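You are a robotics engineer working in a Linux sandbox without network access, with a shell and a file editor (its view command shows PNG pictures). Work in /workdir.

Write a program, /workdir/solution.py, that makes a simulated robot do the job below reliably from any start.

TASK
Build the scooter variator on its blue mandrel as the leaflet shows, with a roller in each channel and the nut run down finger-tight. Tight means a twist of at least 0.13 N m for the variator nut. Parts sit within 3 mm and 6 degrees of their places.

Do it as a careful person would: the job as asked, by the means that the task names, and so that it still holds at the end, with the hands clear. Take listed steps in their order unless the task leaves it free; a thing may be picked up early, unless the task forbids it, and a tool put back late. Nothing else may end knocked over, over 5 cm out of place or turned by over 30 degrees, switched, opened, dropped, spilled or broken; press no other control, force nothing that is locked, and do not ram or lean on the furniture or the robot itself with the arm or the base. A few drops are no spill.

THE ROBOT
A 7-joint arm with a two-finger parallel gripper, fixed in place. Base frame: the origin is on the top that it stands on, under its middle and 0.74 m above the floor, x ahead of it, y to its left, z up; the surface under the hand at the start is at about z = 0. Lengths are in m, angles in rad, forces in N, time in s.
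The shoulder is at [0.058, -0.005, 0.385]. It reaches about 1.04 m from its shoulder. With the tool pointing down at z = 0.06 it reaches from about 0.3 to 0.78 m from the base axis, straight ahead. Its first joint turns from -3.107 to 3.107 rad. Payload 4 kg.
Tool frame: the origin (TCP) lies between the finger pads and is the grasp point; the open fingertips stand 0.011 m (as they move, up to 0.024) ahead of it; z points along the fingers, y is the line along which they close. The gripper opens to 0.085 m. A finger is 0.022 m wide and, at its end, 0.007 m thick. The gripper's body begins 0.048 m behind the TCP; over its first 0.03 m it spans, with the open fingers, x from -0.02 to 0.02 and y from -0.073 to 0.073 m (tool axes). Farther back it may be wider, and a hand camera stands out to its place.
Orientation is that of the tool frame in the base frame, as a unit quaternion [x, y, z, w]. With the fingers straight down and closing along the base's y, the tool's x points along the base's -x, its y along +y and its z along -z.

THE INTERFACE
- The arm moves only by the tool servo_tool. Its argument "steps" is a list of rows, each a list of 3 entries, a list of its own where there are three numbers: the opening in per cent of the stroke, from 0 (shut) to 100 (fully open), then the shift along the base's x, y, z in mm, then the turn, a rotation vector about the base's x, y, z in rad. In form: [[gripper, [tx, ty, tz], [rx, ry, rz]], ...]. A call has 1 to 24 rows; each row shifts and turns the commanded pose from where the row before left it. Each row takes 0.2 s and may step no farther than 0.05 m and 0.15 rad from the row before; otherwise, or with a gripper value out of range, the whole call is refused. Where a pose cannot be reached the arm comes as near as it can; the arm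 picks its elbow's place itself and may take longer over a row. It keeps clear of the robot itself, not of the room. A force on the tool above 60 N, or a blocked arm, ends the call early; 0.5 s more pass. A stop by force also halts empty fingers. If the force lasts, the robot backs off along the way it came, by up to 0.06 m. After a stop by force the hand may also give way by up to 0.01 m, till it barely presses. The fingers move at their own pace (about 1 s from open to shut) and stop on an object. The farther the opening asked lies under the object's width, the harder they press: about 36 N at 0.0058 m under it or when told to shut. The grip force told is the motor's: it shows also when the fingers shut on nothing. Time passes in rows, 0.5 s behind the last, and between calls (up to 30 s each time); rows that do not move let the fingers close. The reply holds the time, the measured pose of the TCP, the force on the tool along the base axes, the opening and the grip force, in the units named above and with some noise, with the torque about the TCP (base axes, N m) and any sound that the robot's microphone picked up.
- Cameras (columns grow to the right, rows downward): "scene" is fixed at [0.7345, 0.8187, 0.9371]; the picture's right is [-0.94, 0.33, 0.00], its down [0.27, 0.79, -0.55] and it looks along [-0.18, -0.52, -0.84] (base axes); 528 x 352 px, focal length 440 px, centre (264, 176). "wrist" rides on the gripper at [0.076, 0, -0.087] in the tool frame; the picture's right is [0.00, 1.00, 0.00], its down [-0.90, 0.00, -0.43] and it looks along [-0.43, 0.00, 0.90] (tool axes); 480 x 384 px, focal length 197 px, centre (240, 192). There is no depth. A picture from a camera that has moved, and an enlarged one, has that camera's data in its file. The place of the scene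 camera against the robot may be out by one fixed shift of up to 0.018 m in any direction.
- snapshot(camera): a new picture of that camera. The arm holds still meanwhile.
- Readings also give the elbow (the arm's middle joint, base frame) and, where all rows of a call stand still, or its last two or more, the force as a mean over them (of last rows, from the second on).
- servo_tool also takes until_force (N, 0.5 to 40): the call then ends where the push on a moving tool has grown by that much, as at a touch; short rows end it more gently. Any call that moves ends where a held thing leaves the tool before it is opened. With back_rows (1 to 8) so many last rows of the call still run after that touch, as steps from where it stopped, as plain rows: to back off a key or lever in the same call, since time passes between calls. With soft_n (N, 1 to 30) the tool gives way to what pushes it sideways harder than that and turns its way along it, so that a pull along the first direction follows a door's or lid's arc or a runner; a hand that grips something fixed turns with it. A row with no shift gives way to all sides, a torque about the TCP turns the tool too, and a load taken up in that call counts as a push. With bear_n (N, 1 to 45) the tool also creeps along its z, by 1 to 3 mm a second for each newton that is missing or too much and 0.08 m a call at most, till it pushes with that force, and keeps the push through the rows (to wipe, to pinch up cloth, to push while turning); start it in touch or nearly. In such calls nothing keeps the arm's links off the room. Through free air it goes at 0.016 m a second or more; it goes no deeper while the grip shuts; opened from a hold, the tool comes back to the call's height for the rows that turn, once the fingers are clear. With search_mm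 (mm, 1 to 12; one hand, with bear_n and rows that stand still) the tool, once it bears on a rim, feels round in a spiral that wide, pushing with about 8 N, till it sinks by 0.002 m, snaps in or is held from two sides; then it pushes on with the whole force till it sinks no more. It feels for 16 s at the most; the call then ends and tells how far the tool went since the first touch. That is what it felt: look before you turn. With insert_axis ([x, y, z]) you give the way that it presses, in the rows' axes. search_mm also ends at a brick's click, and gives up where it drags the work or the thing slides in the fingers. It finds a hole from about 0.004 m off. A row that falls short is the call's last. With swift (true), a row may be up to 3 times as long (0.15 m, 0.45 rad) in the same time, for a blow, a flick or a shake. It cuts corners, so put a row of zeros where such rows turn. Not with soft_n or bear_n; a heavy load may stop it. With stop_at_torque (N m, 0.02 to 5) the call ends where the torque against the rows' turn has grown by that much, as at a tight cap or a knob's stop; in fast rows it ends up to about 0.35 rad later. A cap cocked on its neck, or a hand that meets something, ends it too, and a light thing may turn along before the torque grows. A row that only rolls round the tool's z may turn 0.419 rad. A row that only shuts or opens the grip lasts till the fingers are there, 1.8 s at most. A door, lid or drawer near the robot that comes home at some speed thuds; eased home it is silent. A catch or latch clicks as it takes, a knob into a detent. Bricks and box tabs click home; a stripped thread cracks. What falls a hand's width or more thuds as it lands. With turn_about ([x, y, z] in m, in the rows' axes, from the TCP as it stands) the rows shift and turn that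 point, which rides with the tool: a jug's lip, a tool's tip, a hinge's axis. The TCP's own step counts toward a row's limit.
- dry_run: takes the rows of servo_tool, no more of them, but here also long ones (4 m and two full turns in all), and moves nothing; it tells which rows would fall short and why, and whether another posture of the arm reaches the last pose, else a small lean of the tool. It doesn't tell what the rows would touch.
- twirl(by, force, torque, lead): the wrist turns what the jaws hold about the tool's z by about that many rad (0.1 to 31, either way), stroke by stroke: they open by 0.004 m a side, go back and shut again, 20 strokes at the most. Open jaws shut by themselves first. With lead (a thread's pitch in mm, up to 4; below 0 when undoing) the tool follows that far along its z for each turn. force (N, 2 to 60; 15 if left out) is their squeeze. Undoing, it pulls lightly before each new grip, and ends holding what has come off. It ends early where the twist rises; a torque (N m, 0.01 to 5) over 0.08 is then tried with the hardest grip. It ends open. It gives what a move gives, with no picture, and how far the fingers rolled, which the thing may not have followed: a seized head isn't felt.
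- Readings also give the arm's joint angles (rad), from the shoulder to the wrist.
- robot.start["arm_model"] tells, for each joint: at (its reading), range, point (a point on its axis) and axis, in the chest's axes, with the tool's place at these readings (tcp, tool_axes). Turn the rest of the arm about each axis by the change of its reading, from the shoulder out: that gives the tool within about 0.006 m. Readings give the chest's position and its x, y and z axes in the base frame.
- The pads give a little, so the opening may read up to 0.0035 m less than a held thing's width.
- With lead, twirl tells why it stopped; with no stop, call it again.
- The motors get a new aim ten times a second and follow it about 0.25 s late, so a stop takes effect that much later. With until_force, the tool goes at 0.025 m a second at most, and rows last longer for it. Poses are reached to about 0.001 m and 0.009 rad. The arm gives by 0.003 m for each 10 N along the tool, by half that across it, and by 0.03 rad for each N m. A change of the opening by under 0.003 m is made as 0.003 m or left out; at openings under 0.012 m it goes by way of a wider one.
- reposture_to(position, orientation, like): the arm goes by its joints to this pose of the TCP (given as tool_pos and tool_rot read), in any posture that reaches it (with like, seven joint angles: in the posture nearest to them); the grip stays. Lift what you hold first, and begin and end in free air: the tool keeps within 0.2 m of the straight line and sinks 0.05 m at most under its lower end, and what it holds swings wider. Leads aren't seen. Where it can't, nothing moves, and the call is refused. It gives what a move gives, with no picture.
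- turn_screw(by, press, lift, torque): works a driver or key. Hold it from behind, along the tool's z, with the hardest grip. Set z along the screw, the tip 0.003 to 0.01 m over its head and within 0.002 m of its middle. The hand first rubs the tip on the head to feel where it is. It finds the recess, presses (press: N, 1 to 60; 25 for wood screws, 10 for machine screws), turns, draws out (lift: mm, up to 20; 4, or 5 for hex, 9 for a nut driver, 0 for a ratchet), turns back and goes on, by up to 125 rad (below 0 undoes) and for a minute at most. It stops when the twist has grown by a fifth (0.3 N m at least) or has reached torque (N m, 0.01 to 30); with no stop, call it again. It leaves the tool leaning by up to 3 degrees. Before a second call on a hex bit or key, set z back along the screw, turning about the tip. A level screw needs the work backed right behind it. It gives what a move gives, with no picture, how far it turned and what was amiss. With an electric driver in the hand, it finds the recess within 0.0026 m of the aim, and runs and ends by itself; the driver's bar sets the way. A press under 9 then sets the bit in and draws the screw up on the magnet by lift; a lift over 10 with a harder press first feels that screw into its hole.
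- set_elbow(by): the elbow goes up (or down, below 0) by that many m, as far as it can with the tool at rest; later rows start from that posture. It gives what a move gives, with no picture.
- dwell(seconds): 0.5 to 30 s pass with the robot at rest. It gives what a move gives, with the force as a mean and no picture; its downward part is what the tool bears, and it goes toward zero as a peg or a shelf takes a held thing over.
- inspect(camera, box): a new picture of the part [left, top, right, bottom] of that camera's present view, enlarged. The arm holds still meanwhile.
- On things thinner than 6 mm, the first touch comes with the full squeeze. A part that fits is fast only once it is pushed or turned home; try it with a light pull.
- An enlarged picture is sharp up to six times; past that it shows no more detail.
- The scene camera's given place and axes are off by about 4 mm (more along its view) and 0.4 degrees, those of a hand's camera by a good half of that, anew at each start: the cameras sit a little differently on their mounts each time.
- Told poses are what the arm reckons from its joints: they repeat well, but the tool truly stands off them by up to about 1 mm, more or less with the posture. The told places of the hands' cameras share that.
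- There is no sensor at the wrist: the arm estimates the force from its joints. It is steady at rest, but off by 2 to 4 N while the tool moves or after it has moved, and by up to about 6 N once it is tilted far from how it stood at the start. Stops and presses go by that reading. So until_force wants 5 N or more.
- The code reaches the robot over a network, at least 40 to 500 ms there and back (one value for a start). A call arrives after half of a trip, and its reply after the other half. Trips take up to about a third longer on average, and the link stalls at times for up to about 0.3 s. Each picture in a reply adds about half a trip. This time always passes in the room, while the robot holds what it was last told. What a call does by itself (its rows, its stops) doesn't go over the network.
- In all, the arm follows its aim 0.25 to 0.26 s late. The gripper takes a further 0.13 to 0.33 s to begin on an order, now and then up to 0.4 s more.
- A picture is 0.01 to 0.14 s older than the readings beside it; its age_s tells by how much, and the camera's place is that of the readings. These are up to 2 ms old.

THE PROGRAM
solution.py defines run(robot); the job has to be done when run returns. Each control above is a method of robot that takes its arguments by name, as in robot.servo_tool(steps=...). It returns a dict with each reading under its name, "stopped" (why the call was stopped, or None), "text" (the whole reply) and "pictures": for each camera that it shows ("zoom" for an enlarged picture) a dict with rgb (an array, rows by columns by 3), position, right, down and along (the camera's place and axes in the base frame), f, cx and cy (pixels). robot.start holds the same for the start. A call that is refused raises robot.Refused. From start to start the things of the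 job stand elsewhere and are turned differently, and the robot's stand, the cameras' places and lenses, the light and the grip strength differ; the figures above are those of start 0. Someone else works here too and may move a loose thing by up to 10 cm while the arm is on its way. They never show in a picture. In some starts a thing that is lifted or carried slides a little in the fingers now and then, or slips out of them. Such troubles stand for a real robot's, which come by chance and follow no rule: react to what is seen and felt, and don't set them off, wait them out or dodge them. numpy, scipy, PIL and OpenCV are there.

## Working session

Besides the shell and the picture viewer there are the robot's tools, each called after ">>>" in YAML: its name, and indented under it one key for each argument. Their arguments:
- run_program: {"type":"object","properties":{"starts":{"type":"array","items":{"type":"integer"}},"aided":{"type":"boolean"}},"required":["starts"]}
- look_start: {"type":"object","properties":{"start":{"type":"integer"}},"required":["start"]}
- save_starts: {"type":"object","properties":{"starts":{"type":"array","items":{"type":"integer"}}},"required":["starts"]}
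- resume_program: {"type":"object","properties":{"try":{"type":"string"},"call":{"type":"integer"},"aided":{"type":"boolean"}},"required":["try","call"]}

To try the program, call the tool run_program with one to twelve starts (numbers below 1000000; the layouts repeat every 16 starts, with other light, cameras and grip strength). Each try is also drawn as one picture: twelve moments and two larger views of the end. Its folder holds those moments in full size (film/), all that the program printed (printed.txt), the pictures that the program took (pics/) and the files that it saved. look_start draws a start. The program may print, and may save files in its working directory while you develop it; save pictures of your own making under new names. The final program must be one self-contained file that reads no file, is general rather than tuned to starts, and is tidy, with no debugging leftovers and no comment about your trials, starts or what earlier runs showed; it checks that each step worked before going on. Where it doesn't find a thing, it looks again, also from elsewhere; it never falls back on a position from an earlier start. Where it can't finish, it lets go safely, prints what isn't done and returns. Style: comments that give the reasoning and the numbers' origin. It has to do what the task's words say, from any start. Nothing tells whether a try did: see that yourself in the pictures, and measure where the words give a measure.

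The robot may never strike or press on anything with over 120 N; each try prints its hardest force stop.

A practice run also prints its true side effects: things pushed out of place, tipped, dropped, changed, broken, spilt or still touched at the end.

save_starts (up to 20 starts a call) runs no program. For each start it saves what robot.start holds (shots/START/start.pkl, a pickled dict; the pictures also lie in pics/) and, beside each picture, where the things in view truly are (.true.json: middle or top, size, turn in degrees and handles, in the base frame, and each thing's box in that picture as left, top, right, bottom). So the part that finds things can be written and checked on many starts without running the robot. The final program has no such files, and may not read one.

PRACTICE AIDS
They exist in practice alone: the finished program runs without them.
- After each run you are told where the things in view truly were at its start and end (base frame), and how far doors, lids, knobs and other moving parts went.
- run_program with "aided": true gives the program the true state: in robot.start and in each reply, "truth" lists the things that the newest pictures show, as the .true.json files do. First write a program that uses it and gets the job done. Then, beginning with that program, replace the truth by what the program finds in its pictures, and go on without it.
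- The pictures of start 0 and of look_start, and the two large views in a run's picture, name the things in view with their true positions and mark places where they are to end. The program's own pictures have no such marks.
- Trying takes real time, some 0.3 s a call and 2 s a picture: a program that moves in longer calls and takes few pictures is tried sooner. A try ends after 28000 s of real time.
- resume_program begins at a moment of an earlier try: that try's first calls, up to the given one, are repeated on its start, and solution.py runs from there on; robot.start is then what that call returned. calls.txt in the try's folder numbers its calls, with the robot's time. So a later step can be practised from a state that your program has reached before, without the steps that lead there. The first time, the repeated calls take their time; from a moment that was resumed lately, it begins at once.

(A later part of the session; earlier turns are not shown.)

```bash
cd /workdir && ls && cat build.sh && wc -l src/*.py && grep -n -i "blocked" -B12 -A12 runs/055_start1088/log.txt | head -120
```

```text
__pycache__
build.sh
cases.json
dev
mont.py
pics
runs
shots
solution.py
src
src_bak_ctx10
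src_before_tidy
start0
#!/bin/sh
# ./build.sh        -> development build (with logs)
# ./build.sh final  -> the tidy final program
cd /workdir
if [ "$1" = final ]; then cat src/*.py | grep -v '# dbg$' | sed 's/#: //' > solution.py
else cat src/*.py dev/hooks.py $1 > solution.py; fi
python -m py_compile solution.py && wc -l solution.py
   113 src/10_head.py
   199 src/20_arm.py
   206 src/30_parts.py
   317 src/40_vision.py
   286 src/50_bench.py
   149 src/60_grips.py
   590 src/70_job.py
   460 src/80_job.py
  2320 total
188-  go t 288 miss [0.07 -0.57 0.50] 0.27 j [0.34 0.38 -0.01 2.4 0.02 -0.21 -0.02] z 0.23 
189-  go t 292 miss [0.04 0.24 -0.46] 0.231 j [0.36 1.0 -0.01 0.87 0.01 0.83 -0.00] z 0.233 
190-  d029_find_sliding 0.962 at [899.8 314.5 20.6] 0.889 [('finned drive face', 0.82)]
191-  grip cost 1.37 yaw/tilt 2.73 35 open 0.0482 turn None r 0.89
192-  go t 298 miss [-0.38 0.17 -0.70] 0.247 j [0.34 1.3 -0.03 0.40 -0.01 0.87 0.07] z 0.23 
193-  go t 300 miss [-0.28 -0.43 0.44] 0.178 j [0.34 1.4 -0.04 0.48 -0.01 0.64 0.08] z 0.0928 
194-  d030_hover_sliding 0.96 at [898.1 314.2 18.4] [-1.6 -0.30 -2.2]
195-  go t 302 miss [0.74 0.78 2.6] 0.185 j [0.34 1.4 -0.04 0.47 -0.01 0.61 0.08] z 0.0726 
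196-  lower  miss [-0.06 0.18 0.44] [-1.2, -0.8, 3.1]
197-  go t 303 miss [-0.06 0.18 0.44] 0.21 j [0.34 1.5 -0.04 0.45 -0.01 0.59 0.08] z 0.0449 
198-  closed 34.8 for 36.2 33.8
199-  go t 306 miss [-0.26 0.28 0.94] 0.21 j [0.34 1.4 -0.04 0.50 -0.01 0.62 0.08] z 0.0899 
200:  go t 307 miss [-11.0 -3.4 -32.8] 2.14 j [0.34 1.4 -0.04 0.52 -0.01 0.64 0.07] z 0.112 stopped in row 1: the arm was blocked; the commanded pose is now the measured one
201:SETBACK stopped in row 1: the arm was blocked; the commanded pose is now the measured one at [881.5 308.3 78.7]
202-  go t 310 miss [0.90 0.20 4.1] 0.157 j [0.34 1.3 -0.03 0.48 -0.01 0.83 0.07] z 0.192 
203-  aside [0.38 0.14 0.05] 35
204-  go t 313 miss [3.2 0.45 6.2] 0.362 j [0.32 0.85 -0.05 1.4 0.01 0.29 0.05] z 0.192 
205-  go t 314 miss [2.3 0.45 6.0] 0.252 j [0.32 0.82 -0.05 1.4 0.01 0.33 0.05] z 0.213 
206-  go t 316 miss [3.1 0.77 7.0] 0.362 j [0.32 0.68 -0.05 1.7 0.01 0.15 0.05] z 0.213 
207-  go t 317 miss [2.7 0.57 5.7] 0.143 j [0.32 0.65 -0.05 1.7 0.01 0.20 0.04] z 0.23 
208-  go t 318 miss [3.0 0.07 5.8] 0.143 j [0.31 0.53 -0.06 1.6 0.00 0.41 0.04] z 0.31 
209-  go t 326 miss [0.06 -0.01 0.0] 0.176 j [-0.10 0.39 -0.04 1.9 -0.56 1.2 2.3] z 0.31 
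210-  go t 328 miss [0.26 0.19 -0.02] 0.0967 j [-0.14 0.88 -0.11 2.0 -0.76 0.68 2.8] z 0.0945 
211-  lower stopped in row 10: the force on the tool changed by as much  miss [-0.24 -0.11 7.0] [-0.3, 0.6, -1.7]
212-  go t 330 miss [-0.24 -0.11 7.0] 0.118 j [-0.23 1.0 -0.22 2.0 -0.68 0.56 2.7] z 0.0475 
213-  go t 333 miss [-0.04 0.29 -0.32] 0.118 j [-0.21 0.90 -0.21 2.0 -0.65 0.64 2.7] z 0.0945 
```

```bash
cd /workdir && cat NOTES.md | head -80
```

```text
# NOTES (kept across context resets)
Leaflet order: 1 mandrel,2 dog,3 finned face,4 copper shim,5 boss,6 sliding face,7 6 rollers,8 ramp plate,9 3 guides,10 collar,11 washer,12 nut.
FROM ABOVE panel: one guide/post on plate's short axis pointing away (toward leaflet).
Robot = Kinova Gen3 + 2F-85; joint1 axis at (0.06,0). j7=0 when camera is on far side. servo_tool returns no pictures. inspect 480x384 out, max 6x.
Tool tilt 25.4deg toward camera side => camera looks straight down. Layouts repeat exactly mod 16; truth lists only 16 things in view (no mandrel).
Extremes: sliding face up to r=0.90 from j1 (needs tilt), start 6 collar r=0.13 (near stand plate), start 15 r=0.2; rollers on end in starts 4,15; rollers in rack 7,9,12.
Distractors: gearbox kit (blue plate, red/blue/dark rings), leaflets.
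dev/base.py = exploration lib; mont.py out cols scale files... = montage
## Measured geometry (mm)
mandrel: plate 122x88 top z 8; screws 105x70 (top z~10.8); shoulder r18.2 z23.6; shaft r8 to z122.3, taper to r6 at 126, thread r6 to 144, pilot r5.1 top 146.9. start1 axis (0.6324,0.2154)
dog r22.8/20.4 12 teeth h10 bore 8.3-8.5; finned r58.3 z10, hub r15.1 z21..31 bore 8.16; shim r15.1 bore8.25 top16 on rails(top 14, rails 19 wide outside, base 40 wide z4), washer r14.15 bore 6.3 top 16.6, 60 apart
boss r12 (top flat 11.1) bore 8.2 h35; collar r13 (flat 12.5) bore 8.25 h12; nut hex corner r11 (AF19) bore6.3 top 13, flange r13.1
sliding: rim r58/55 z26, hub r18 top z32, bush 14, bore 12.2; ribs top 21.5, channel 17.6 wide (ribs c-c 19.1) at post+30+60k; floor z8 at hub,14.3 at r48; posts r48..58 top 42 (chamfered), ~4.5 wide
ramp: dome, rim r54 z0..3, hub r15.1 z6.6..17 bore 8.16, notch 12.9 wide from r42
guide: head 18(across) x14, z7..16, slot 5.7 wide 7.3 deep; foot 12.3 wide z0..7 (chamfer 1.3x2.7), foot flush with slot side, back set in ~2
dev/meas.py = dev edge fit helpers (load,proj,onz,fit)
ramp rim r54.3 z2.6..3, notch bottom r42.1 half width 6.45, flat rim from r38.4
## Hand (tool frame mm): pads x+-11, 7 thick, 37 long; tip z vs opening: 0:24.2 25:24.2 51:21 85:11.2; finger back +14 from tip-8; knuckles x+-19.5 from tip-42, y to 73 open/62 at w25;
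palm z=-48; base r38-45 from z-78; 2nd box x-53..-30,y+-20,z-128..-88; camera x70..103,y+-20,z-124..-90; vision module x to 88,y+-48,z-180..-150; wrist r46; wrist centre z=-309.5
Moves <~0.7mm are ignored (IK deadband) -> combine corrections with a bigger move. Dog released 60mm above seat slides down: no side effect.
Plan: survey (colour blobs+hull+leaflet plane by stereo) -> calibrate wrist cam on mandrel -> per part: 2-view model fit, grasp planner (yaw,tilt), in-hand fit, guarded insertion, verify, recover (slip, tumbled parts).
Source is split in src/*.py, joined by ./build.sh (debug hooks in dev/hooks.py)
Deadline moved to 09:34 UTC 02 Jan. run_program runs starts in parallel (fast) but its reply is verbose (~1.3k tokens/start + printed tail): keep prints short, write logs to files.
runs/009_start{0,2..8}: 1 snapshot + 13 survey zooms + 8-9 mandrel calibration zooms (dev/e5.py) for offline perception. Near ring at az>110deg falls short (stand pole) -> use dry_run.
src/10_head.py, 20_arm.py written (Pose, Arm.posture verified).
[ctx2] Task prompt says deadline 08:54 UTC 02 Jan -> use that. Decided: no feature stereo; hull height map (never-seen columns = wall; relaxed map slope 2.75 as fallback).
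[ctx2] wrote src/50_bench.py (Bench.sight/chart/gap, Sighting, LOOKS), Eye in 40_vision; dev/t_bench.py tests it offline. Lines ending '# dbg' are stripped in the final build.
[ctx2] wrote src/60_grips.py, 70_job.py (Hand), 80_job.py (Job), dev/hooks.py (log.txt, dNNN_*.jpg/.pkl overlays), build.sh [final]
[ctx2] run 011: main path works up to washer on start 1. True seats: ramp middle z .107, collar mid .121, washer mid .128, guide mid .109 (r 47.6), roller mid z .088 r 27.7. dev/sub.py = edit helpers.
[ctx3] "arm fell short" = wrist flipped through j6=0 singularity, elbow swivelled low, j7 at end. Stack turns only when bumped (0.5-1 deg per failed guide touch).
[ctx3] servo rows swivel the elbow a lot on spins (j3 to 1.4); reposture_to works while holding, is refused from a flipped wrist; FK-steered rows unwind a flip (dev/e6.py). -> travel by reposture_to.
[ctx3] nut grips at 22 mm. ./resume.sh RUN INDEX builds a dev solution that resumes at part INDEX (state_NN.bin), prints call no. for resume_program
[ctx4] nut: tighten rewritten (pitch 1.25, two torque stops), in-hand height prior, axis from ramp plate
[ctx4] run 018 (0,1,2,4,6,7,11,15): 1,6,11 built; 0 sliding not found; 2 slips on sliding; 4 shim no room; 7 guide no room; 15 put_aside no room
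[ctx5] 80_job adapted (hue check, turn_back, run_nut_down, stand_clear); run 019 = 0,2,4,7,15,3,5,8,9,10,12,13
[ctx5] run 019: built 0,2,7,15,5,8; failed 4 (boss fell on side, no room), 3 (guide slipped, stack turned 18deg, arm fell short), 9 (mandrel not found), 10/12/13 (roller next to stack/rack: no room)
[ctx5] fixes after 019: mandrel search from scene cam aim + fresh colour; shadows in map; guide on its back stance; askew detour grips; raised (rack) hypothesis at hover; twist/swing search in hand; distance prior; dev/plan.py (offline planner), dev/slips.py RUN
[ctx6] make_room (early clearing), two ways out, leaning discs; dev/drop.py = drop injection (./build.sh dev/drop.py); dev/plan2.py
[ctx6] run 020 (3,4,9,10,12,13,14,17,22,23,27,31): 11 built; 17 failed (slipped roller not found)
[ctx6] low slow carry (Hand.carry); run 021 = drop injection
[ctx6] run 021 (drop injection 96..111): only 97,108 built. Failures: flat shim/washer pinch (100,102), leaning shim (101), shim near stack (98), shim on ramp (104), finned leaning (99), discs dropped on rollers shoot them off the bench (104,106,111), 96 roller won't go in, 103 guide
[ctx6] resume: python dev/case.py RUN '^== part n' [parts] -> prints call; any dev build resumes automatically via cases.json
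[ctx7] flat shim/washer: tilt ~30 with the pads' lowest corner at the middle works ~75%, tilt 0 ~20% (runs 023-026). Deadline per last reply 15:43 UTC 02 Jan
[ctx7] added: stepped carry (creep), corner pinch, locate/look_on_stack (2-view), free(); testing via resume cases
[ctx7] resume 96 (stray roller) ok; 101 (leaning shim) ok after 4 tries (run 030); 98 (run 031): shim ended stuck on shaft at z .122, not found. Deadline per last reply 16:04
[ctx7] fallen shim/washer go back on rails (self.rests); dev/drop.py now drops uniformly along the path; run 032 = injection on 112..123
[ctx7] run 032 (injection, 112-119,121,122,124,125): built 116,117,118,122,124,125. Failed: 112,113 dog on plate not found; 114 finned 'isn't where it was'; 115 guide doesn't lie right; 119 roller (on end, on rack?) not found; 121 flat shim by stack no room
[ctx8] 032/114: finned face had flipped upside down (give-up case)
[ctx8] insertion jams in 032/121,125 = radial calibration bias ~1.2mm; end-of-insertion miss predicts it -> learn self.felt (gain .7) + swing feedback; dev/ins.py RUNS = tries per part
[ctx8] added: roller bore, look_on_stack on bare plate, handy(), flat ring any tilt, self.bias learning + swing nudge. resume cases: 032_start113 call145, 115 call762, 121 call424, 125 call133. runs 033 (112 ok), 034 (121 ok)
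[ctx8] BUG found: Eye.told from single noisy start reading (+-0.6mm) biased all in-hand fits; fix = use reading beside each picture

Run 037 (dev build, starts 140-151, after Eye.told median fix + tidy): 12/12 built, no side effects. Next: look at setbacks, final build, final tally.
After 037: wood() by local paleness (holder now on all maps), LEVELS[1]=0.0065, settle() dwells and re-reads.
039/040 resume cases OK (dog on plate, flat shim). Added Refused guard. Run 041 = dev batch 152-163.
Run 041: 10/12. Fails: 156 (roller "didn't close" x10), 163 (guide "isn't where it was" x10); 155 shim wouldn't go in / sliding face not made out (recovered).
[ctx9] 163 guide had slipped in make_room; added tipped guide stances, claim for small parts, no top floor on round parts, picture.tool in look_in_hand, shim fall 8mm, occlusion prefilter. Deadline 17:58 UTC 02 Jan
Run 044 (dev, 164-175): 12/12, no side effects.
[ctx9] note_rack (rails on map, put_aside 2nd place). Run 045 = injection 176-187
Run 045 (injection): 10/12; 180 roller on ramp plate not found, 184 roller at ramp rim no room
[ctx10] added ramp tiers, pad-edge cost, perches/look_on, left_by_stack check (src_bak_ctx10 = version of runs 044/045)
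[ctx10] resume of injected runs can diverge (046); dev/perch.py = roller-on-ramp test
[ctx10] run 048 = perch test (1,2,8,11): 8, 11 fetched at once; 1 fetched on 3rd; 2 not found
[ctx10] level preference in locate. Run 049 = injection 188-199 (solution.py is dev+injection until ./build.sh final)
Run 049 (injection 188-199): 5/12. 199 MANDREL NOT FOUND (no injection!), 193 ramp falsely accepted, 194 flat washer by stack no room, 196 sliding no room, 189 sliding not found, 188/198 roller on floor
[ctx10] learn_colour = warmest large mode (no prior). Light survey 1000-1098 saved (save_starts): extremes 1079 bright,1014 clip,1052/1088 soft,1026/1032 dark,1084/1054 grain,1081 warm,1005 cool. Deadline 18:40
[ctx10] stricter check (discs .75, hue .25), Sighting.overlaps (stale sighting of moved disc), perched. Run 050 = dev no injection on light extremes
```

```bash
cd /workdir && grep -n -i "blocked" -B4 -A2 runs/055_start1088/calls.txt | cut -c1-400; grep -l "arm was blocked" runs/*/log.txt; grep -h "arm was blocked" runs/0[3-5]*/log.txt | cut -c1-200 | head -20
```

```text
runs/021_start103/log.txt
runs/021_start104/log.txt
runs/031_start98/log.txt
runs/032_start114/log.txt
runs/044_start174/log.txt
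runs/048_start2/log.txt
runs/055_start1088/log.txt
  go t 1066 miss [151.8 77.7 -0.41] 17.1 j [1.5 0.45 -0.38 1.4 -0.09 0.98 0.62] z 0.41 stopped in row 2: the arm was blocked (arm near the robot's body); the commanded pose is now the measured one
  go t 849 miss [58.7 -39.6 6.2] 6.33 j [1.3 0.09 -0.58 1.7 -0.02 1.3 0.61] z 0.42 stopped in row 6: the arm was blocked (arm near the robot's body); the commanded pose is now the measured one
  go t 23.8 miss [20.6 -16.5 2.8] 2.74 j [1.4 0.12 -0.54 1.7 0.07 1.2 -0.07] z 0.42 stopped in row 6: the arm was blocked (forearm on the robot's body); the commanded pose is now the measured one
  go t 50.8 miss [110.4 10.0 0.79] 11 j [1.5 0.36 -0.08 1.5 0.04 0.87 -0.02] z 0.41 stopped in row 4: the arm was blocked (arm near the robot's body); the commanded pose is now the measured one
  go t 1094 miss [-73.3 -65.0 15.4] 7.38 j [2.5 0.69 1.6 1.6 -0.66 1.2 0.04] z 0.41 stopped in row 4: the arm was blocked (arm near the robot's body); the commanded pose is now the measured one
  go t 307 miss [-11.0 -3.4 -32.8] 2.14 j [0.34 1.4 -0.04 0.52 -0.01 0.64 0.07] z 0.112 stopped in row 1: the arm was blocked; the commanded pose is now the measured one
SETBACK stopped in row 1: the arm was blocked; the commanded pose is now the measured one at [881.5 308.3 78.7]
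```

```bash
cd /workdir && ./build.sh final && sed -n 1,520p solution.py
```

```text
2292 solution.py
"""Builds the scooter variator on its mandrel, in the order of the leaflet.

The hand camera maps the bench and is calibrated on the mandrel. Each part is then found by
fitting its edges in close-ups, gripped, measured again in the fingers, lowered under a force
guard and checked in its place. A part that was moved, slid or fell is looked for and taken again.

Lengths are in m and angles in rad; part drawings are in mm. A part's frame has its origin in
the middle of its underside. The sizes were measured in enlarged pictures from several sides.
"""
import itertools
from contextlib import suppress
from functools import cache, cached_property, partial

import cv2
import numpy as np
from scipy import ndimage
from scipy.optimize import least_squares
from scipy.spatial.transform import Rotation

MM = 1e-3
DEG = np.pi / 180
UP = np.array([0.0, 0.0, 1.0])
LEVEL = np.array([1.0, 1.0, 0.0])      # as a factor, leaves a vector's level part


class Setback(Exception):
    """A step did not work out; the part is looked for and the step is tried again."""


class GiveUp(Exception):
    """The job can't be finished."""


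# ---------------------------------------------------------------------------------------------
# Geometry
# ---------------------------------------------------------------------------------------------

def wrap(angle, period=2 * np.pi):
    return (angle + period / 2) % period - period / 2


def heading(angle):
    return np.array([np.cos(angle), np.sin(angle), 0.0])


def bearing(vector):
    return float(np.arctan2(vector[1], vector[0]))


def unit(vectors):
    return vectors / np.maximum(np.linalg.norm(vectors, axis=-1, keepdims=True), 1e-12)


def turn(rotvec):
    return Rotation.from_rotvec(rotvec).as_matrix()


def flat_distance(a, b):
    return float(np.hypot(a[0] - b[0], a[1] - b[1]))


class Pose:
    """A rigid placement: position p and rotation R."""

    def __init__(self, p, R=np.eye(3)):
        self.p, self.R = np.array(p, float), np.array(R, float)

    def __matmul__(self, other):
        return Pose(self.p + self.R @ other.p, self.R @ other.R)

    def inverse(self):
        return Pose(-self.R.T @ self.p, self.R.T)

    def apply(self, points):
        return np.asarray(points) @ self.R.T + self.p

    def local(self, points):
        return (np.asarray(points) - self.p) @ self.R

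    def shifted(self, shift):
        return Pose(self.p + shift, self.R)

    def turned(self, rotvec, about):
        R = turn(rotvec)
        return Pose(about + R @ (self.p - about), R @ self.R)

    @property
    def yaw(self):
        return bearing(self.R[:, 0])

    @property
    def lean(self):
        """The angle between the frame's z and the vertical."""
        return float(np.arccos(np.clip(self.R[2, 2], -1, 1)))


def upright(p, yaw=0.0):
    return Pose(p, turn(yaw * UP))


def tool_axes(yaw, tilt=0.0):
    """Fingers down and closing level, the camera's side toward yaw. Tilt swings the fingertips
    toward that side, which brings the camera over them."""
    side = heading(yaw)
    return np.column_stack([side * np.cos(tilt) + UP * np.sin(tilt), np.cross(side, UP),
                            side * np.sin(tilt) - UP * np.cos(tilt)])


def tool_angles(R):
    """The yaw and tilt that tool_axes takes."""
    side = np.cross(UP, R[:, 1])
    return bearing(side), float(np.arctan2(R[:, 2] @ side, -R[2, 2]))


# ---------------------------------------------------------------------------------------------
# The hand and the arm
# ---------------------------------------------------------------------------------------------

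STROKE = 0.085
CAMERA_AT = np.array([0.076, 0.0, -0.087])   # tool frame, from the data sheet
CAMERA_DIP = np.arctan2(0.43, 0.90)          # at this tilt the camera looks straight down
PAD_HALF_WIDTH = 0.011
PALM_Z = -0.048


def tip_z(width):
    """How far the fingertips stand ahead of the TCP; felt by touching the bench."""
    return float(np.interp(width, [0, 0.025, 0.04, 0.051, 0.07, STROKE],
                           [0.0243, 0.0243, 0.0229, 0.021, 0.0165, 0.0112]))


def hand_boxes(width):
    """The hand as boxes (low corner, high corner) in the tool frame, from side views of it."""
    w, t = width / 2 / MM, tip_z(width) / MM
    elbow = np.interp(width, [0, STROKE], [60, 74])
    finger = [((-11, w, t - 38), (11, w + 7, t)),                  # pad
              ((-11, w + 5, t - 42), (11, w + 14, t - 9)),         # its holder
              ((-19.5, max(w - 3, 5), t - 58), (19.5, w + 24, t - 42)),
              ((-19.5, 9, -50), (19.5, (w + 24 + elbow) / 2, t - 58))]
    boxes = finger + [((lo[0], -hi[1], lo[2]), (hi[0], -lo[1], hi[2])) for lo, hi in finger]
    boxes += [((-20, -elbow, -100), (20, elbow, PALM_Z / MM)),     # palm and linkage
              ((-39, -42, -145), (39, 42, -78)),                   # motor housing
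              ((-54, -20, -129), (-30, 20, -88)),                  # box opposite the camera
              ((38, -20, -126), (104, 20, -90)),                   # camera and bracket
              ((0, -48, -182), (89, 48, -148)),                    # the wrist's own sensor head
              ((-46, -46, -330), (46, 46, -140))]                  # wrist
    return np.array(boxes, float) * MM


def hand_points(width):
    """Points on the hand's skin for clearance checks, closest together on the fingers."""
    return skin(round(width, 3))


@cache
def skin(width):
    points = []
    for lo, hi in hand_boxes(width):
        spacing = 0.004 if hi[2] > -0.005 else 0.009 if hi[2] > -0.06 else 0.015
        axes = [np.linspace(a, b, int(np.ceil((b - a) / spacing)) + 1) for a, b in zip(lo, hi)]
        grid = np.stack(np.meshgrid(*axes), -1).reshape(-1, 3)
        points.append(grid[(np.isclose(grid, lo) | np.isclose(grid, hi)).any(1)])
    return np.vstack(points)


class Arm:
    """Moves the tool and keeps the newest readings."""

    def __init__(self, robot):
        self.robot, self.reading = robot, robot.start
        # Rows are steps of the commanded pose, which the measured one only trails.
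        self.aim, self.opening = self.tool, 100.0
        self.model, chest = robot.start["arm_model"], robot.start["chest position"]
        self.pivots, self.limits = np.add(self.model["point"], chest), np.array(self.model["range"])
        self.first_tool = Pose(np.add(self.model["tcp"], chest),
                               np.transpose(self.model["tool_axes"]))
        self.shoulder = np.array([*self.pivots[0, :2], self.pivots[1, 2]])
        self.upper_arm, self.forearm, self.hand_length = np.linalg.norm(
            np.diff([*self.pivots[1::2], self.first_tool.p], axis=0), axis=1)

    def call(self, control, **arguments):
        reply = getattr(self.robot, control)(**arguments)
        if "tool_pos" in reply:
            self.reading = reply
        if reply.get("stopped") or control == "twirl":
            self.aim = self.tool
        return reply

    @property
    def tool(self):
        return Pose(self.reading["tool_pos"],
                    Rotation.from_quat(self.reading["tool_rot"]).as_matrix())

    @property
    def joints(self):
        return np.array(self.reading["joint angles"])

    @property
    def width(self):
        return self.reading["width"]

    def polar(self, point):
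        """Distance and bearing from the first joint's axis."""
        return flat_distance(point, self.shoulder), bearing(np.asarray(point) - self.shoulder)

    def at_polar(self, radius, azimuth, z):
        return np.array([*(self.shoulder + radius * heading(azimuth))[:2], z])

    def posture(self, tool):
        """Joint angles with the elbow up, or None where the pose is too near a joint's end."""
        wrist = tool.p - self.hand_length * tool.R[:, 2]
        radius, azimuth = self.polar(wrist)
        height, a, b = wrist[2] - self.shoulder[2], self.upper_arm, self.forearm
        cosine = (radius ** 2 + height ** 2 - a * a - b * b) / (2 * a * b)
        # The elbow keeps 0.3 rad from straight and 0.1 rad from its stop.
        if not np.cos(self.limits[3, 1] - 0.1) < cosine < np.cos(0.3):
            return None
        elbow = np.arccos(cosine)
        lift = np.arctan2(radius, height) - np.arctan2(b * np.sin(elbow), a + b * cosine)
        forearm = turn(azimuth * UP) @ turn([0, lift + elbow, 0])
        R = forearm.T @ tool.R
        roll = wrap(np.arctan2(R[1, 2], R[0, 2]), np.pi)
        R = turn(-roll * UP) @ R
        bend = np.arctan2(R[0, 2], R[2, 2])
        R = turn([0, -bend, 0]) @ R
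        spin = wrap(np.pi - bearing(R[:, 0]))
        joints = np.array([azimuth, lift, 0.0, elbow, -roll, bend, spin])
        return joints if (np.abs(joints) < self.limits[:, 1] - 0.1).all() else None

    def overhead(self, pose, height):
        """The pose raised to that height and drawn in as far as the reach demands, or None."""
        inward, up = -heading(self.polar(pose.p)[1]), UP * max(height - pose.p[2], 0)
        raised = (pose.shifted(up + inward * 0.01 * k) for k in range(9))
        return next((pose for pose in raised if self.posture(pose) is not None), None)

    def way_to(self, joints):
        """The poses that the tool passes while the joints turn evenly to these angles."""
        change = joints - self.joints
        count = int(np.abs(change / [0.05, 0.05, 0.05, 0.05, 0.12, 0.12, 0.12]).max()) + 1
        way = []
        for turns in np.linspace(self.joints, joints, count + 1)[1:] - self.model["at"]:
            way.append(self.first_tool)
            for angle, axis, pivot in list(zip(turns, self.model["axis"], self.pivots))[::-1]:
                way[-1] = way[-1].turned(np.multiply(axis, angle), pivot)
        return way

    def rows(self, poses):
        return [[self.opening, ((pose.p - last.p) / MM).tolist(),
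                 Rotation.from_matrix(pose.R @ last.R.T).as_rotvec().tolist()]
                for last, pose in zip([self.aim, *poses], poses)]

    def reaches(self, tool):
        """Asks the robot, which also knows its own stand."""
        verdict = self.call("dry_run", steps=self.rows([tool])).get("would fall short")
        return not verdict or "another posture" in verdict

    def move(self, *goals, step=0.03, **options):
        """Goes straight from goal to goal. Returns why it stopped early, or None."""
        poses = []
        for start, goal in zip([self.aim, *goals], goals):
            shift, rotvec = goal.p - start.p, Rotation.from_matrix(goal.R @ start.R.T).as_rotvec()
            count = int(max(np.linalg.norm(shift) / step, np.linalg.norm(rotvec) / 0.14)) + 1
            poses += [Pose(start.p + shift * k / count, turn(rotvec * k / count) @ start.R)
                      for k in range(1, count + 1)]
        rows = self.rows(poses)
        for first in range(0, len(rows), 24):
            stopped = self.call("servo_tool", steps=rows[first:first + 24], **options)["stopped"]
            if stopped:
                return stopped
        self.aim = goals[-1]
        return None if "until_force" in options else self.settle(goals[-1])

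    def settle(self, goal):
        """With a load at full stretch, the arm may still be 15 mm from its aim when it replies."""
        for _ in range(3):
            miss = self.tool.inverse() @ goal
            if np.linalg.norm(miss.p) < 0.008 and Rotation.from_matrix(miss.R).magnitude() < 0.05:
                self.aim = goal
                return None
            self.call("dwell", seconds=1.0)
        self.aim = self.tool
        return "the arm fell short of its aim"

    def swing(self, tool):
        """Goes to the pose by the joints, which also puts the elbow back on top: rows let it
        stray. Returns why it stopped early, or None."""
        joints = self.posture(tool)
        try:
            reply = self.call("reposture_to", position=tool.p.tolist(), like=joints.tolist(),
                              orientation=Rotation.from_matrix(tool.R).as_quat().tolist())
            return reply["stopped"] or self.settle(tool)
        except self.robot.Refused:
            if abs(self.joints[4]) > np.pi / 2:
                self.unwind()
            return self.move(*self.way_to(joints)[:-1], tool, step=0.045)

    def unwind(self):
        """Rows that pass near the wrist's singular pose can leave the wrist turned over. High
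        over the bench, the forearm's roll is taken out with the wrist half bent."""
        azimuth = self.polar(self.tool.p)[1]
        home = Pose(self.at_polar(0.42, azimuth, 0.4), tool_axes(azimuth))
        self.move(Pose(home.p, self.tool.R @ turn(UP * self.joints[6] / 2)))
        self.call("set_elbow", by=0.4)
        joints = self.posture(home)
        self.move(*self.way_to(np.r_[joints[:5], 0.6 * np.sign(self.joints[5]), 0]), step=0.045)
        self.move(*self.way_to(joints), step=0.045)

    def set_width(self, width):
        self.opening = float(np.clip(100 * width / STROKE, 0, 100))
        self.call("servo_tool", steps=[[self.opening, [0, 0, 0], [0, 0, 0]]])

# ---------------------------------------------------------------------------------------------
# Drawings of the parts (mm)
# ---------------------------------------------------------------------------------------------

def circle(radius, z, centre=(0, 0)):
    angles = np.linspace(0, 2 * np.pi, 97)
    return np.column_stack([centre[0] + radius * np.cos(angles),
                            centre[1] + radius * np.sin(angles), np.full(97, z)])


def loop(corners, z):
    return np.array([(x, y, z) for x, y in [*corners, corners[0]]], float)


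def around(lines, count):
    """The lines, repeated so many times round the z axis."""
    return [np.asarray(line, float) @ turn(UP * 2 * np.pi * k / count).T
            for k in range(count) for line in lines]


def box_corners(low, high):
    return np.array(list(itertools.product(*zip(low, high))))


def uprights(corners, low, high):
    return [[(x, y, low), (x, y, high)] for x, y in corners]


class Part:
    """A part's edges, to fit to pictures, and its solids, to tell what hides them.

    rings: (inner radius, outer radius below, outer radius above, z below, z above)
    boxes: (low corner, high corner, yaw)
    walls: (radius, z below, z above) of cylinders, whose outline depends on the view
    period: the turn after which the part looks the same; 0 if it is round
    """

    def __init__(self, name, radius, height, edges, rings=(), boxes=(), walls=(), period=0.0):
        self.name, self.period = name, period
        self.radius, self.height = radius * MM, height * MM
        self.middle = UP * self.height / 2
        self.rings, self.walls = np.array(rings, float) * MM, np.array(walls, float) * MM
        self.boxes = [(np.array(lo) * MM, np.array(hi) * MM, turn(UP * yaw))
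                      for lo, hi, yaw in boxes]
        self.spacing = 0.5 + radius / 40
        samples = [self.sample(np.asarray(line, float)) for line in edges]
        self.points, self.tangents = (np.vstack(column) for column in zip(*samples))
        self.corners = np.vstack(
            [circle(r, z) for _, below, above, low, high in self.rings
             for r, z in ((below, low), (above, high))]
            + [box_corners(low, high) @ R.T for low, high, R in self.boxes])
        self.extent = np.linalg.norm(self.corners - self.middle, axis=1).max()

    def sample(self, line):
        steps = np.diff(line, axis=0)
        along = np.r_[0, np.cumsum(np.linalg.norm(steps, axis=1))]
        count = max(int(along[-1] / self.spacing), 1)
        at = (np.arange(count) + 0.5) * along[-1] / count
        points = np.column_stack([np.interp(at, along, line[:, k]) for k in range(3)])
        return points * MM, unit(steps[np.searchsorted(along, at) - 1])

    def outline(self, eye):
        """All edge points and tangents, with the walls' outlines as seen from eye."""
        pieces = [(self.points, self.tangents)]
        for radius, low, high in self.walls:
            distance = np.hypot(eye[0], eye[1])
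            if distance > 1.5 * radius:
                for side in (-1, 1):
                    foot = radius * heading(bearing(eye) + side * np.arccos(radius / distance))
                    pieces.append(self.sample(np.array([foot + low * UP, foot + high * UP]) / MM))
        return (np.vstack(column) for column in zip(*pieces))

    def distance(self, points):
        """About how far the points lie outside the part; below 0 inside it."""
        nearest = np.full(points.shape[:-1], np.inf)
        radius, z = np.hypot(points[..., 0], points[..., 1]), points[..., 2]
        for inner, below, above, low, high in self.rings:
            gap = np.maximum(radius - np.interp(z, [low, high], [below, above]),
                             np.maximum(low - z, z - high))
            nearest = np.minimum(nearest, np.maximum(gap, inner - radius) if inner else gap)
        for low, high, R in self.boxes:
            local = points @ R
            nearest = np.minimum(nearest, np.maximum(low - local, local - high).max(-1))
        return nearest

    def stance(self, R):
        """The part lying on the bench in that attitude, its middle over the origin."""
        middle = R @ self.middle
        return Pose([-middle[0], -middle[1], -(self.corners @ R[2]).min()], R)


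def cylinder(radius, top, bottom=-0.1):
    """A plain stand-in for something that the hand has to keep clear of (sizes in m)."""
    r, h = radius / MM, top / MM
    return Part("obstacle", r, h, [[(0, 0, 0), (0, 0, h)]], [(0, r, r, bottom / MM, h)])


def ring_part(name, bore, radius, height, chamfer=0.0):
    edges = [circle(r, z) for r in (bore, radius - chamfer) for z in (0, height)]
    if chamfer:
        edges += [circle(radius, chamfer), circle(radius, height - chamfer)]
    rings = [(bore, radius, radius, chamfer, height - chamfer),
             (bore, radius - chamfer, radius - chamfer, 0, height)]
    return Part(name, radius, height, edges, rings, walls=[(radius, chamfer, height - chamfer)])


def make_mandrel():
    plate = [(-61.3, -44.3), (61.3, -44.3), (61.3, 44.3), (-61.3, 44.3)]
    screws = [circle(4.3, 11.3, (x, y)) for x in (-52.3, 52.3) for y in (-35.1, 35.1)]
    edges = [loop(plate, 9), circle(18.1, 24), circle(17.8, 8.8), circle(5.2, 147), *screws]
    rings = [(0, 17.8, 18.1, 8, 24), (0, 7.9, 7.9, 23, 122.5), (0, 7.9, 6, 122.5, 126),
             (0, 6, 6, 126, 144), (0, 5.2, 5.2, 143, 147)]
    return Part("mandrel", 30, 147, edges, rings, [((-61.3, -44.3, 0), (61.3, 44.3, 8.8), 0)],
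                [(7.9, 30, 122)], np.pi)


def make_dog():
    def tooth(z):
        return [r * heading(angle * DEG) + z * UP for r, angle in
                ((20.4, -15), (20.4, -10.7), (22.7, -6.7), (22.7, 6.7), (20.4, 10.7), (20.4, 15))]

    edges = [circle(8.4, 10), circle(8.4, 0), *around([tooth(10), tooth(0)], 12)]
    teeth = [((20, -2.7, 0), (22.5, 2.7, 10), k * 30 * DEG) for k in range(12)]
    return Part("starter dog", 22.7, 10, edges, [(8.4, 20.4, 20.4, 0, 10)], teeth, period=30 * DEG)


def make_finned_face():
    edges = [circle(58.2, 10), circle(15.1, 31), circle(8.2, 31), circle(15.1, 21)]
    rings = [(8.2, 58.2, 58.2, 0, 10), (8.2, 58.2, 15.1, 10, 21), (8.2, 15.1, 15.1, 20, 31)]
    return Part("finned drive face", 58.2, 31, edges, rings)


def make_sliding_face():
    """The three posts stand at yaw 0, 120 and 240 degrees, the six channels at 30, 90 and on."""
    post = [(47.1, -2.55), (57.7, -2.55), (57.7, 2.55), (47.1, 2.55)]
    crown = [(48.35, -1.28), (57.7, -1.28), (57.7, 1.28), (48.35, 1.28)]
    ribs = [[(y, 19, 22), (y, 54, 22)] for y in (-10.32, -8.94, 8.94, 10.32)]
    edges = [circle(58.2, 26), circle(55.05, 26), *(circle(r, 32) for r in (12.2, 14, 18.1)),
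             *around(ribs, 6), *around([*uprights(post, 26.5, 39), loop(crown, 42.1)], 3)]
    rings = [(12.2, 18.1, 18.1, 0, 32), (55.05, 58.2, 58.2, 10, 26), (12.2, 18, 58, 0, 10)]
    boxes = [((47.1, -2.55, 10), (57.7, 2.55, 40.5), k * 120 * DEG) for k in range(3)]
    boxes += [((17, y - 0.69, 10), (55, y + 0.69, 22), (30 + 60 * k) * DEG)
              for k in range(6) for y in (-9.63, 9.63)]
    return Part("sliding face", 58.2, 42, edges, rings, boxes, period=120 * DEG)


def make_ramp_plate():
    """The three notches lie at yaw 0, 120 and 240 degrees."""
    rim = [54.2 * heading(angle * DEG) + 2.83 * UP for angle in np.linspace(6.8, 113.2, 40)]
    notch = [(x, y, 2.83) for x, y in ((53.8, -6.42), (41.8, -6.42), (41.8, 6.42), (53.8, 6.42))]
    edges = [circle(15.1, 17), circle(8.2, 17), circle(15.1, 7.1), *around([rim, notch], 3)]
    rings = [(8.2, 41.8, 41.8, 0, 2.8), (8.2, 38.15, 20, 2.8, 7), (8.2, 15.1, 15.1, 6, 17)]
    rim_solid = [((40, -14, 0), (52, 14, 2.8), (angle + k * 120) * DEG)
                 for k in range(3) for angle in (26, 48, 72, 94)]
    return Part("ramp plate", 54.2, 17, edges, rings, rim_solid, period=120 * DEG)


def make_guide():
    """The slot for the post opens toward +x. The head overhangs the foot on three sides."""
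    slot = [(6.95, -2.95), (-0.45, -2.95), (-0.45, 2.95), (6.95, 2.95)]
    head = [(6.95, 9), (-7, 9), (-7, -9), (6.95, -9)]
    foot = [(6.95, 6.05), (-5, 6.05), (-5, -6.05), (6.95, -6.05)]
    sole = [(6.95, 5), (-3.9, 5), (-3.9, -5), (6.95, -5)]
    edges = [loop(head + slot, 16), loop(sole + slot, 0), loop([foot[0], *head, foot[3]], 7)[:-1],
             *uprights(head, 7, 16), *uprights(foot, 2.7, 7), *uprights(slot, 0, 16)]
    boxes = [box for back, side, low, high in ((-7, 9, 7, 16), (-4.5, 5.6, 0, 8)) for box in (
        ((back, -side, low), (-0.45, side, high), 0), ((back, 2.95, low), (6.95, side, high), 0),
        ((back, -side, low), (6.95, -2.95, high), 0))]
    return Part("slide guide", 11.4, 16, edges, boxes=boxes, period=2 * np.pi)


def make_roller():
    edges = [circle(r, z) for r, end in ((10, 0.8), (9.2, 0), (6.5, 0), (3.9, 0))
             for z in (end, 15 - end)]
    return Part("roller", 10, 15, edges, [(3.9, 10, 10, 0.8, 14.2), (3.9, 9.2, 9.2, 0, 15)],
                walls=[(10, 0.8, 14.2)])


def make_nut():
    """19 mm across its flats, which face yaw 0, 60 and on."""
    corners = [10.9 * heading((30 + 60 * k) * DEG)[:2] for k in range(6)]
    edges = [loop(corners, 13), loop(corners, 2.45), circle(6.38, 13), circle(6.38, 0),
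             circle(13.05, 1.2), *uprights(corners, 3, 13)]
    rings = [(6.38, 13.05, 13.05, 0, 1.2), (6.38, 13.05, 9.4, 1.2, 2.4), (6.38, 9.4, 9.4, 0, 13)]
    flats = [((6.38, -5.45, 0), (9.44, 5.45, 13), k * 60 * DEG) for k in range(6)]
    return Part("nut", 13.1, 13, edges, rings, flats, period=60 * DEG)


def make_rest():
    """The two rails that shim and washer lie on, for 30 mm to either side along x."""
    edges = [[(-30, y, 14), (30, y, 14)] for y in (-9.5, -6, 6, 9.5)]
    edges += [[(-30, y, 4), (30, y, 4)] for y in (-20, 20)]
    boxes = [((-80, -9.5, 0), (80, 9.5, 13.9), 0), ((-80, -20, 0), (80, 20, 3.9), 0)]
    return Part("rest", 20, 14, edges, boxes=boxes, period=np.pi)


MANDREL, REST = make_mandrel(), make_rest()
PLATE_TOP = 0.0088
DOG, FINNED, SLIDING, RAMP = make_dog(), make_finned_face(), make_sliding_face(), make_ramp_plate()
GUIDE, ROLLER, NUT = make_guide(), make_roller(), make_nut()
SHIM = ring_part("copper shim", 8.25, 15.1, 2)
BOSS = ring_part("drive boss", 8.2, 12, 35, chamfer=0.9)
COLLAR = ring_part("spacer collar", 8.25, 13, 12, chamfer=0.5)
WASHER = ring_part("washer", 6.3, 14.1, 2.5)


# ---------------------------------------------------------------------------------------------
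# Pictures, and fitting parts to them
# ---------------------------------------------------------------------------------------------
```

```bash
cd /workdir && awk '$0 ~ /30[2-9]\.|31[0-3]\./' runs/055_start1088/calls.txt | cut -c1-300 | head -20; head -5 runs/055_start1088/calls.txt | cut -c1-200; sed -n 213,240p runs/055_start1088/log.txt | cut -c1-200
```

```text
232 303.2 s servo_tool
233 304.8 s servo_tool
234 306.2 s servo_tool
235 307.4 s servo_tool
236 309.6 s servo_tool
237 309.8 s dry_run
238 312.9 s servo_tool
239 313.9 s servo_tool
1 0.0 s dry_run
2 6.0 s reposture_to
3 6.1 s inspect
4 6.6 s dry_run
5 10.5 s reposture_to
  go t 333 miss [-0.04 0.29 -0.32] 0.118 j [-0.21 0.90 -0.21 2.0 -0.65 0.64 2.7] z 0.0945 
  go t 335 miss [-0.24 -0.01 0.10] 0.176 j [-0.19 0.64 -0.17 2.0 -0.59 0.86 2.5] z 0.192 
== sliding face 1 t 336
  go t 338 miss [0.16 -0.11 0.50] 0.277 j [-0.19 0.56 -0.17 2.0 -0.56 0.96 2.4] z 0.23 
  go t 345 miss [-0.19 0.75 -0.30] 0.129 j [0.42 0.01 0.00 2.4 -0.01 0.63 0.01] z 0.26 
  d031_find_sliding 0.987 at [380.0 143.4 20.4] 0.904 [('finned drive face', 0.8)]
  grip cost 0.000298 yaw/tilt -0.188 0 open 0.0482 turn None r 0.351
  go t 352 miss [-0.12 0.10 0.10] 0.236 j [0.43 0.36 0.01 2.1 0.00 0.70 -0.00] z 0.23 
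  go t 353 miss [-0.32 0.40 -0.05] 0.172 j [0.43 0.71 0.01 2.2 0.00 0.25 -0.01] z 0.0907 
  d032_hover_sliding 0.957 at [379.2 143.4 20.7] [-0.77 0.02 0.22]
  go t 354 miss [0.06 0.28 -0.48] 0.167 j [0.43 0.76 0.01 2.2 0.00 0.19 -0.01] z 0.0729 
  lower  miss [-0.04 0.28 0.12] [-0.2, -0.5, 2.8]
  go t 356 miss [-0.04 0.28 0.12] 0.259 j [0.43 0.84 0.01 2.2 0.00 0.12 -0.01] z 0.0452 
  closed 34.8 for 36.2 33.6
  go t 359 miss [-0.44 -0.22 0.32] 0.259 j [0.43 0.70 0.01 2.2 0.00 0.24 -0.01] z 0.0902 
  go t 360 miss [0.16 -0.22 0.15] 0.167 j [0.42 0.66 0.00 2.2 0.00 0.30 -0.00] z 0.108 
  go t 362 miss [-0.96 -0.84 0.15] 0.259 j [0.38 0.81 -0.01 1.7 0.01 0.62 0.03] z 0.108 
  go t 364 miss [0.04 -0.14 -0.35] 0.301 j [0.38 0.81 0.0 1.7 0.00 0.61 -0.12] z 0.108 
  go t 365 miss [-0.26 -0.34 0.51] 0.301 j [0.38 0.64 -0.00 1.7 0.01 0.84 -0.12] z 0.205 
  go t 368 miss [-0.53 -0.72 -0.19] 0.301 j [0.36 0.89 0.01 1.1 0.0 1.1 -0.09] z 0.205 
  go t 369 miss [-0.73 -0.62 0.21] 0.301 j [0.36 0.89 0.01 1.1 0.0 1.1 -0.09] z 0.205 
  d033_hand_sliding 0.893 at [633.2 214.6 180.7] [0.17 0.11 -0.18] [0.06 0.09 0.05] 
  go t 373 miss [-0.69 -0.12 0.19] 0.189 j [0.36 0.90 0.01 1.1 0.0 1.1 -0.09] z 0.198 
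  lower  miss [-0.19 -0.02 1.5] [-0.2, 0.4, 0.8]
  go t 377 miss [-0.19 -0.02 1.5] 0.167 j [0.36 1.0 0.01 1.2 0.0 0.94 -0.09] z 0.111 
  reached -0.509 over seat; left -0.509
  bias [-0.21 0.29 -0.0]
  go t 380 miss [-0.19 -0.42 0.60] 0.167 j [0.36 0.90 0.00 1.1 0.00 1.1 -0.09] z 0.192 
```

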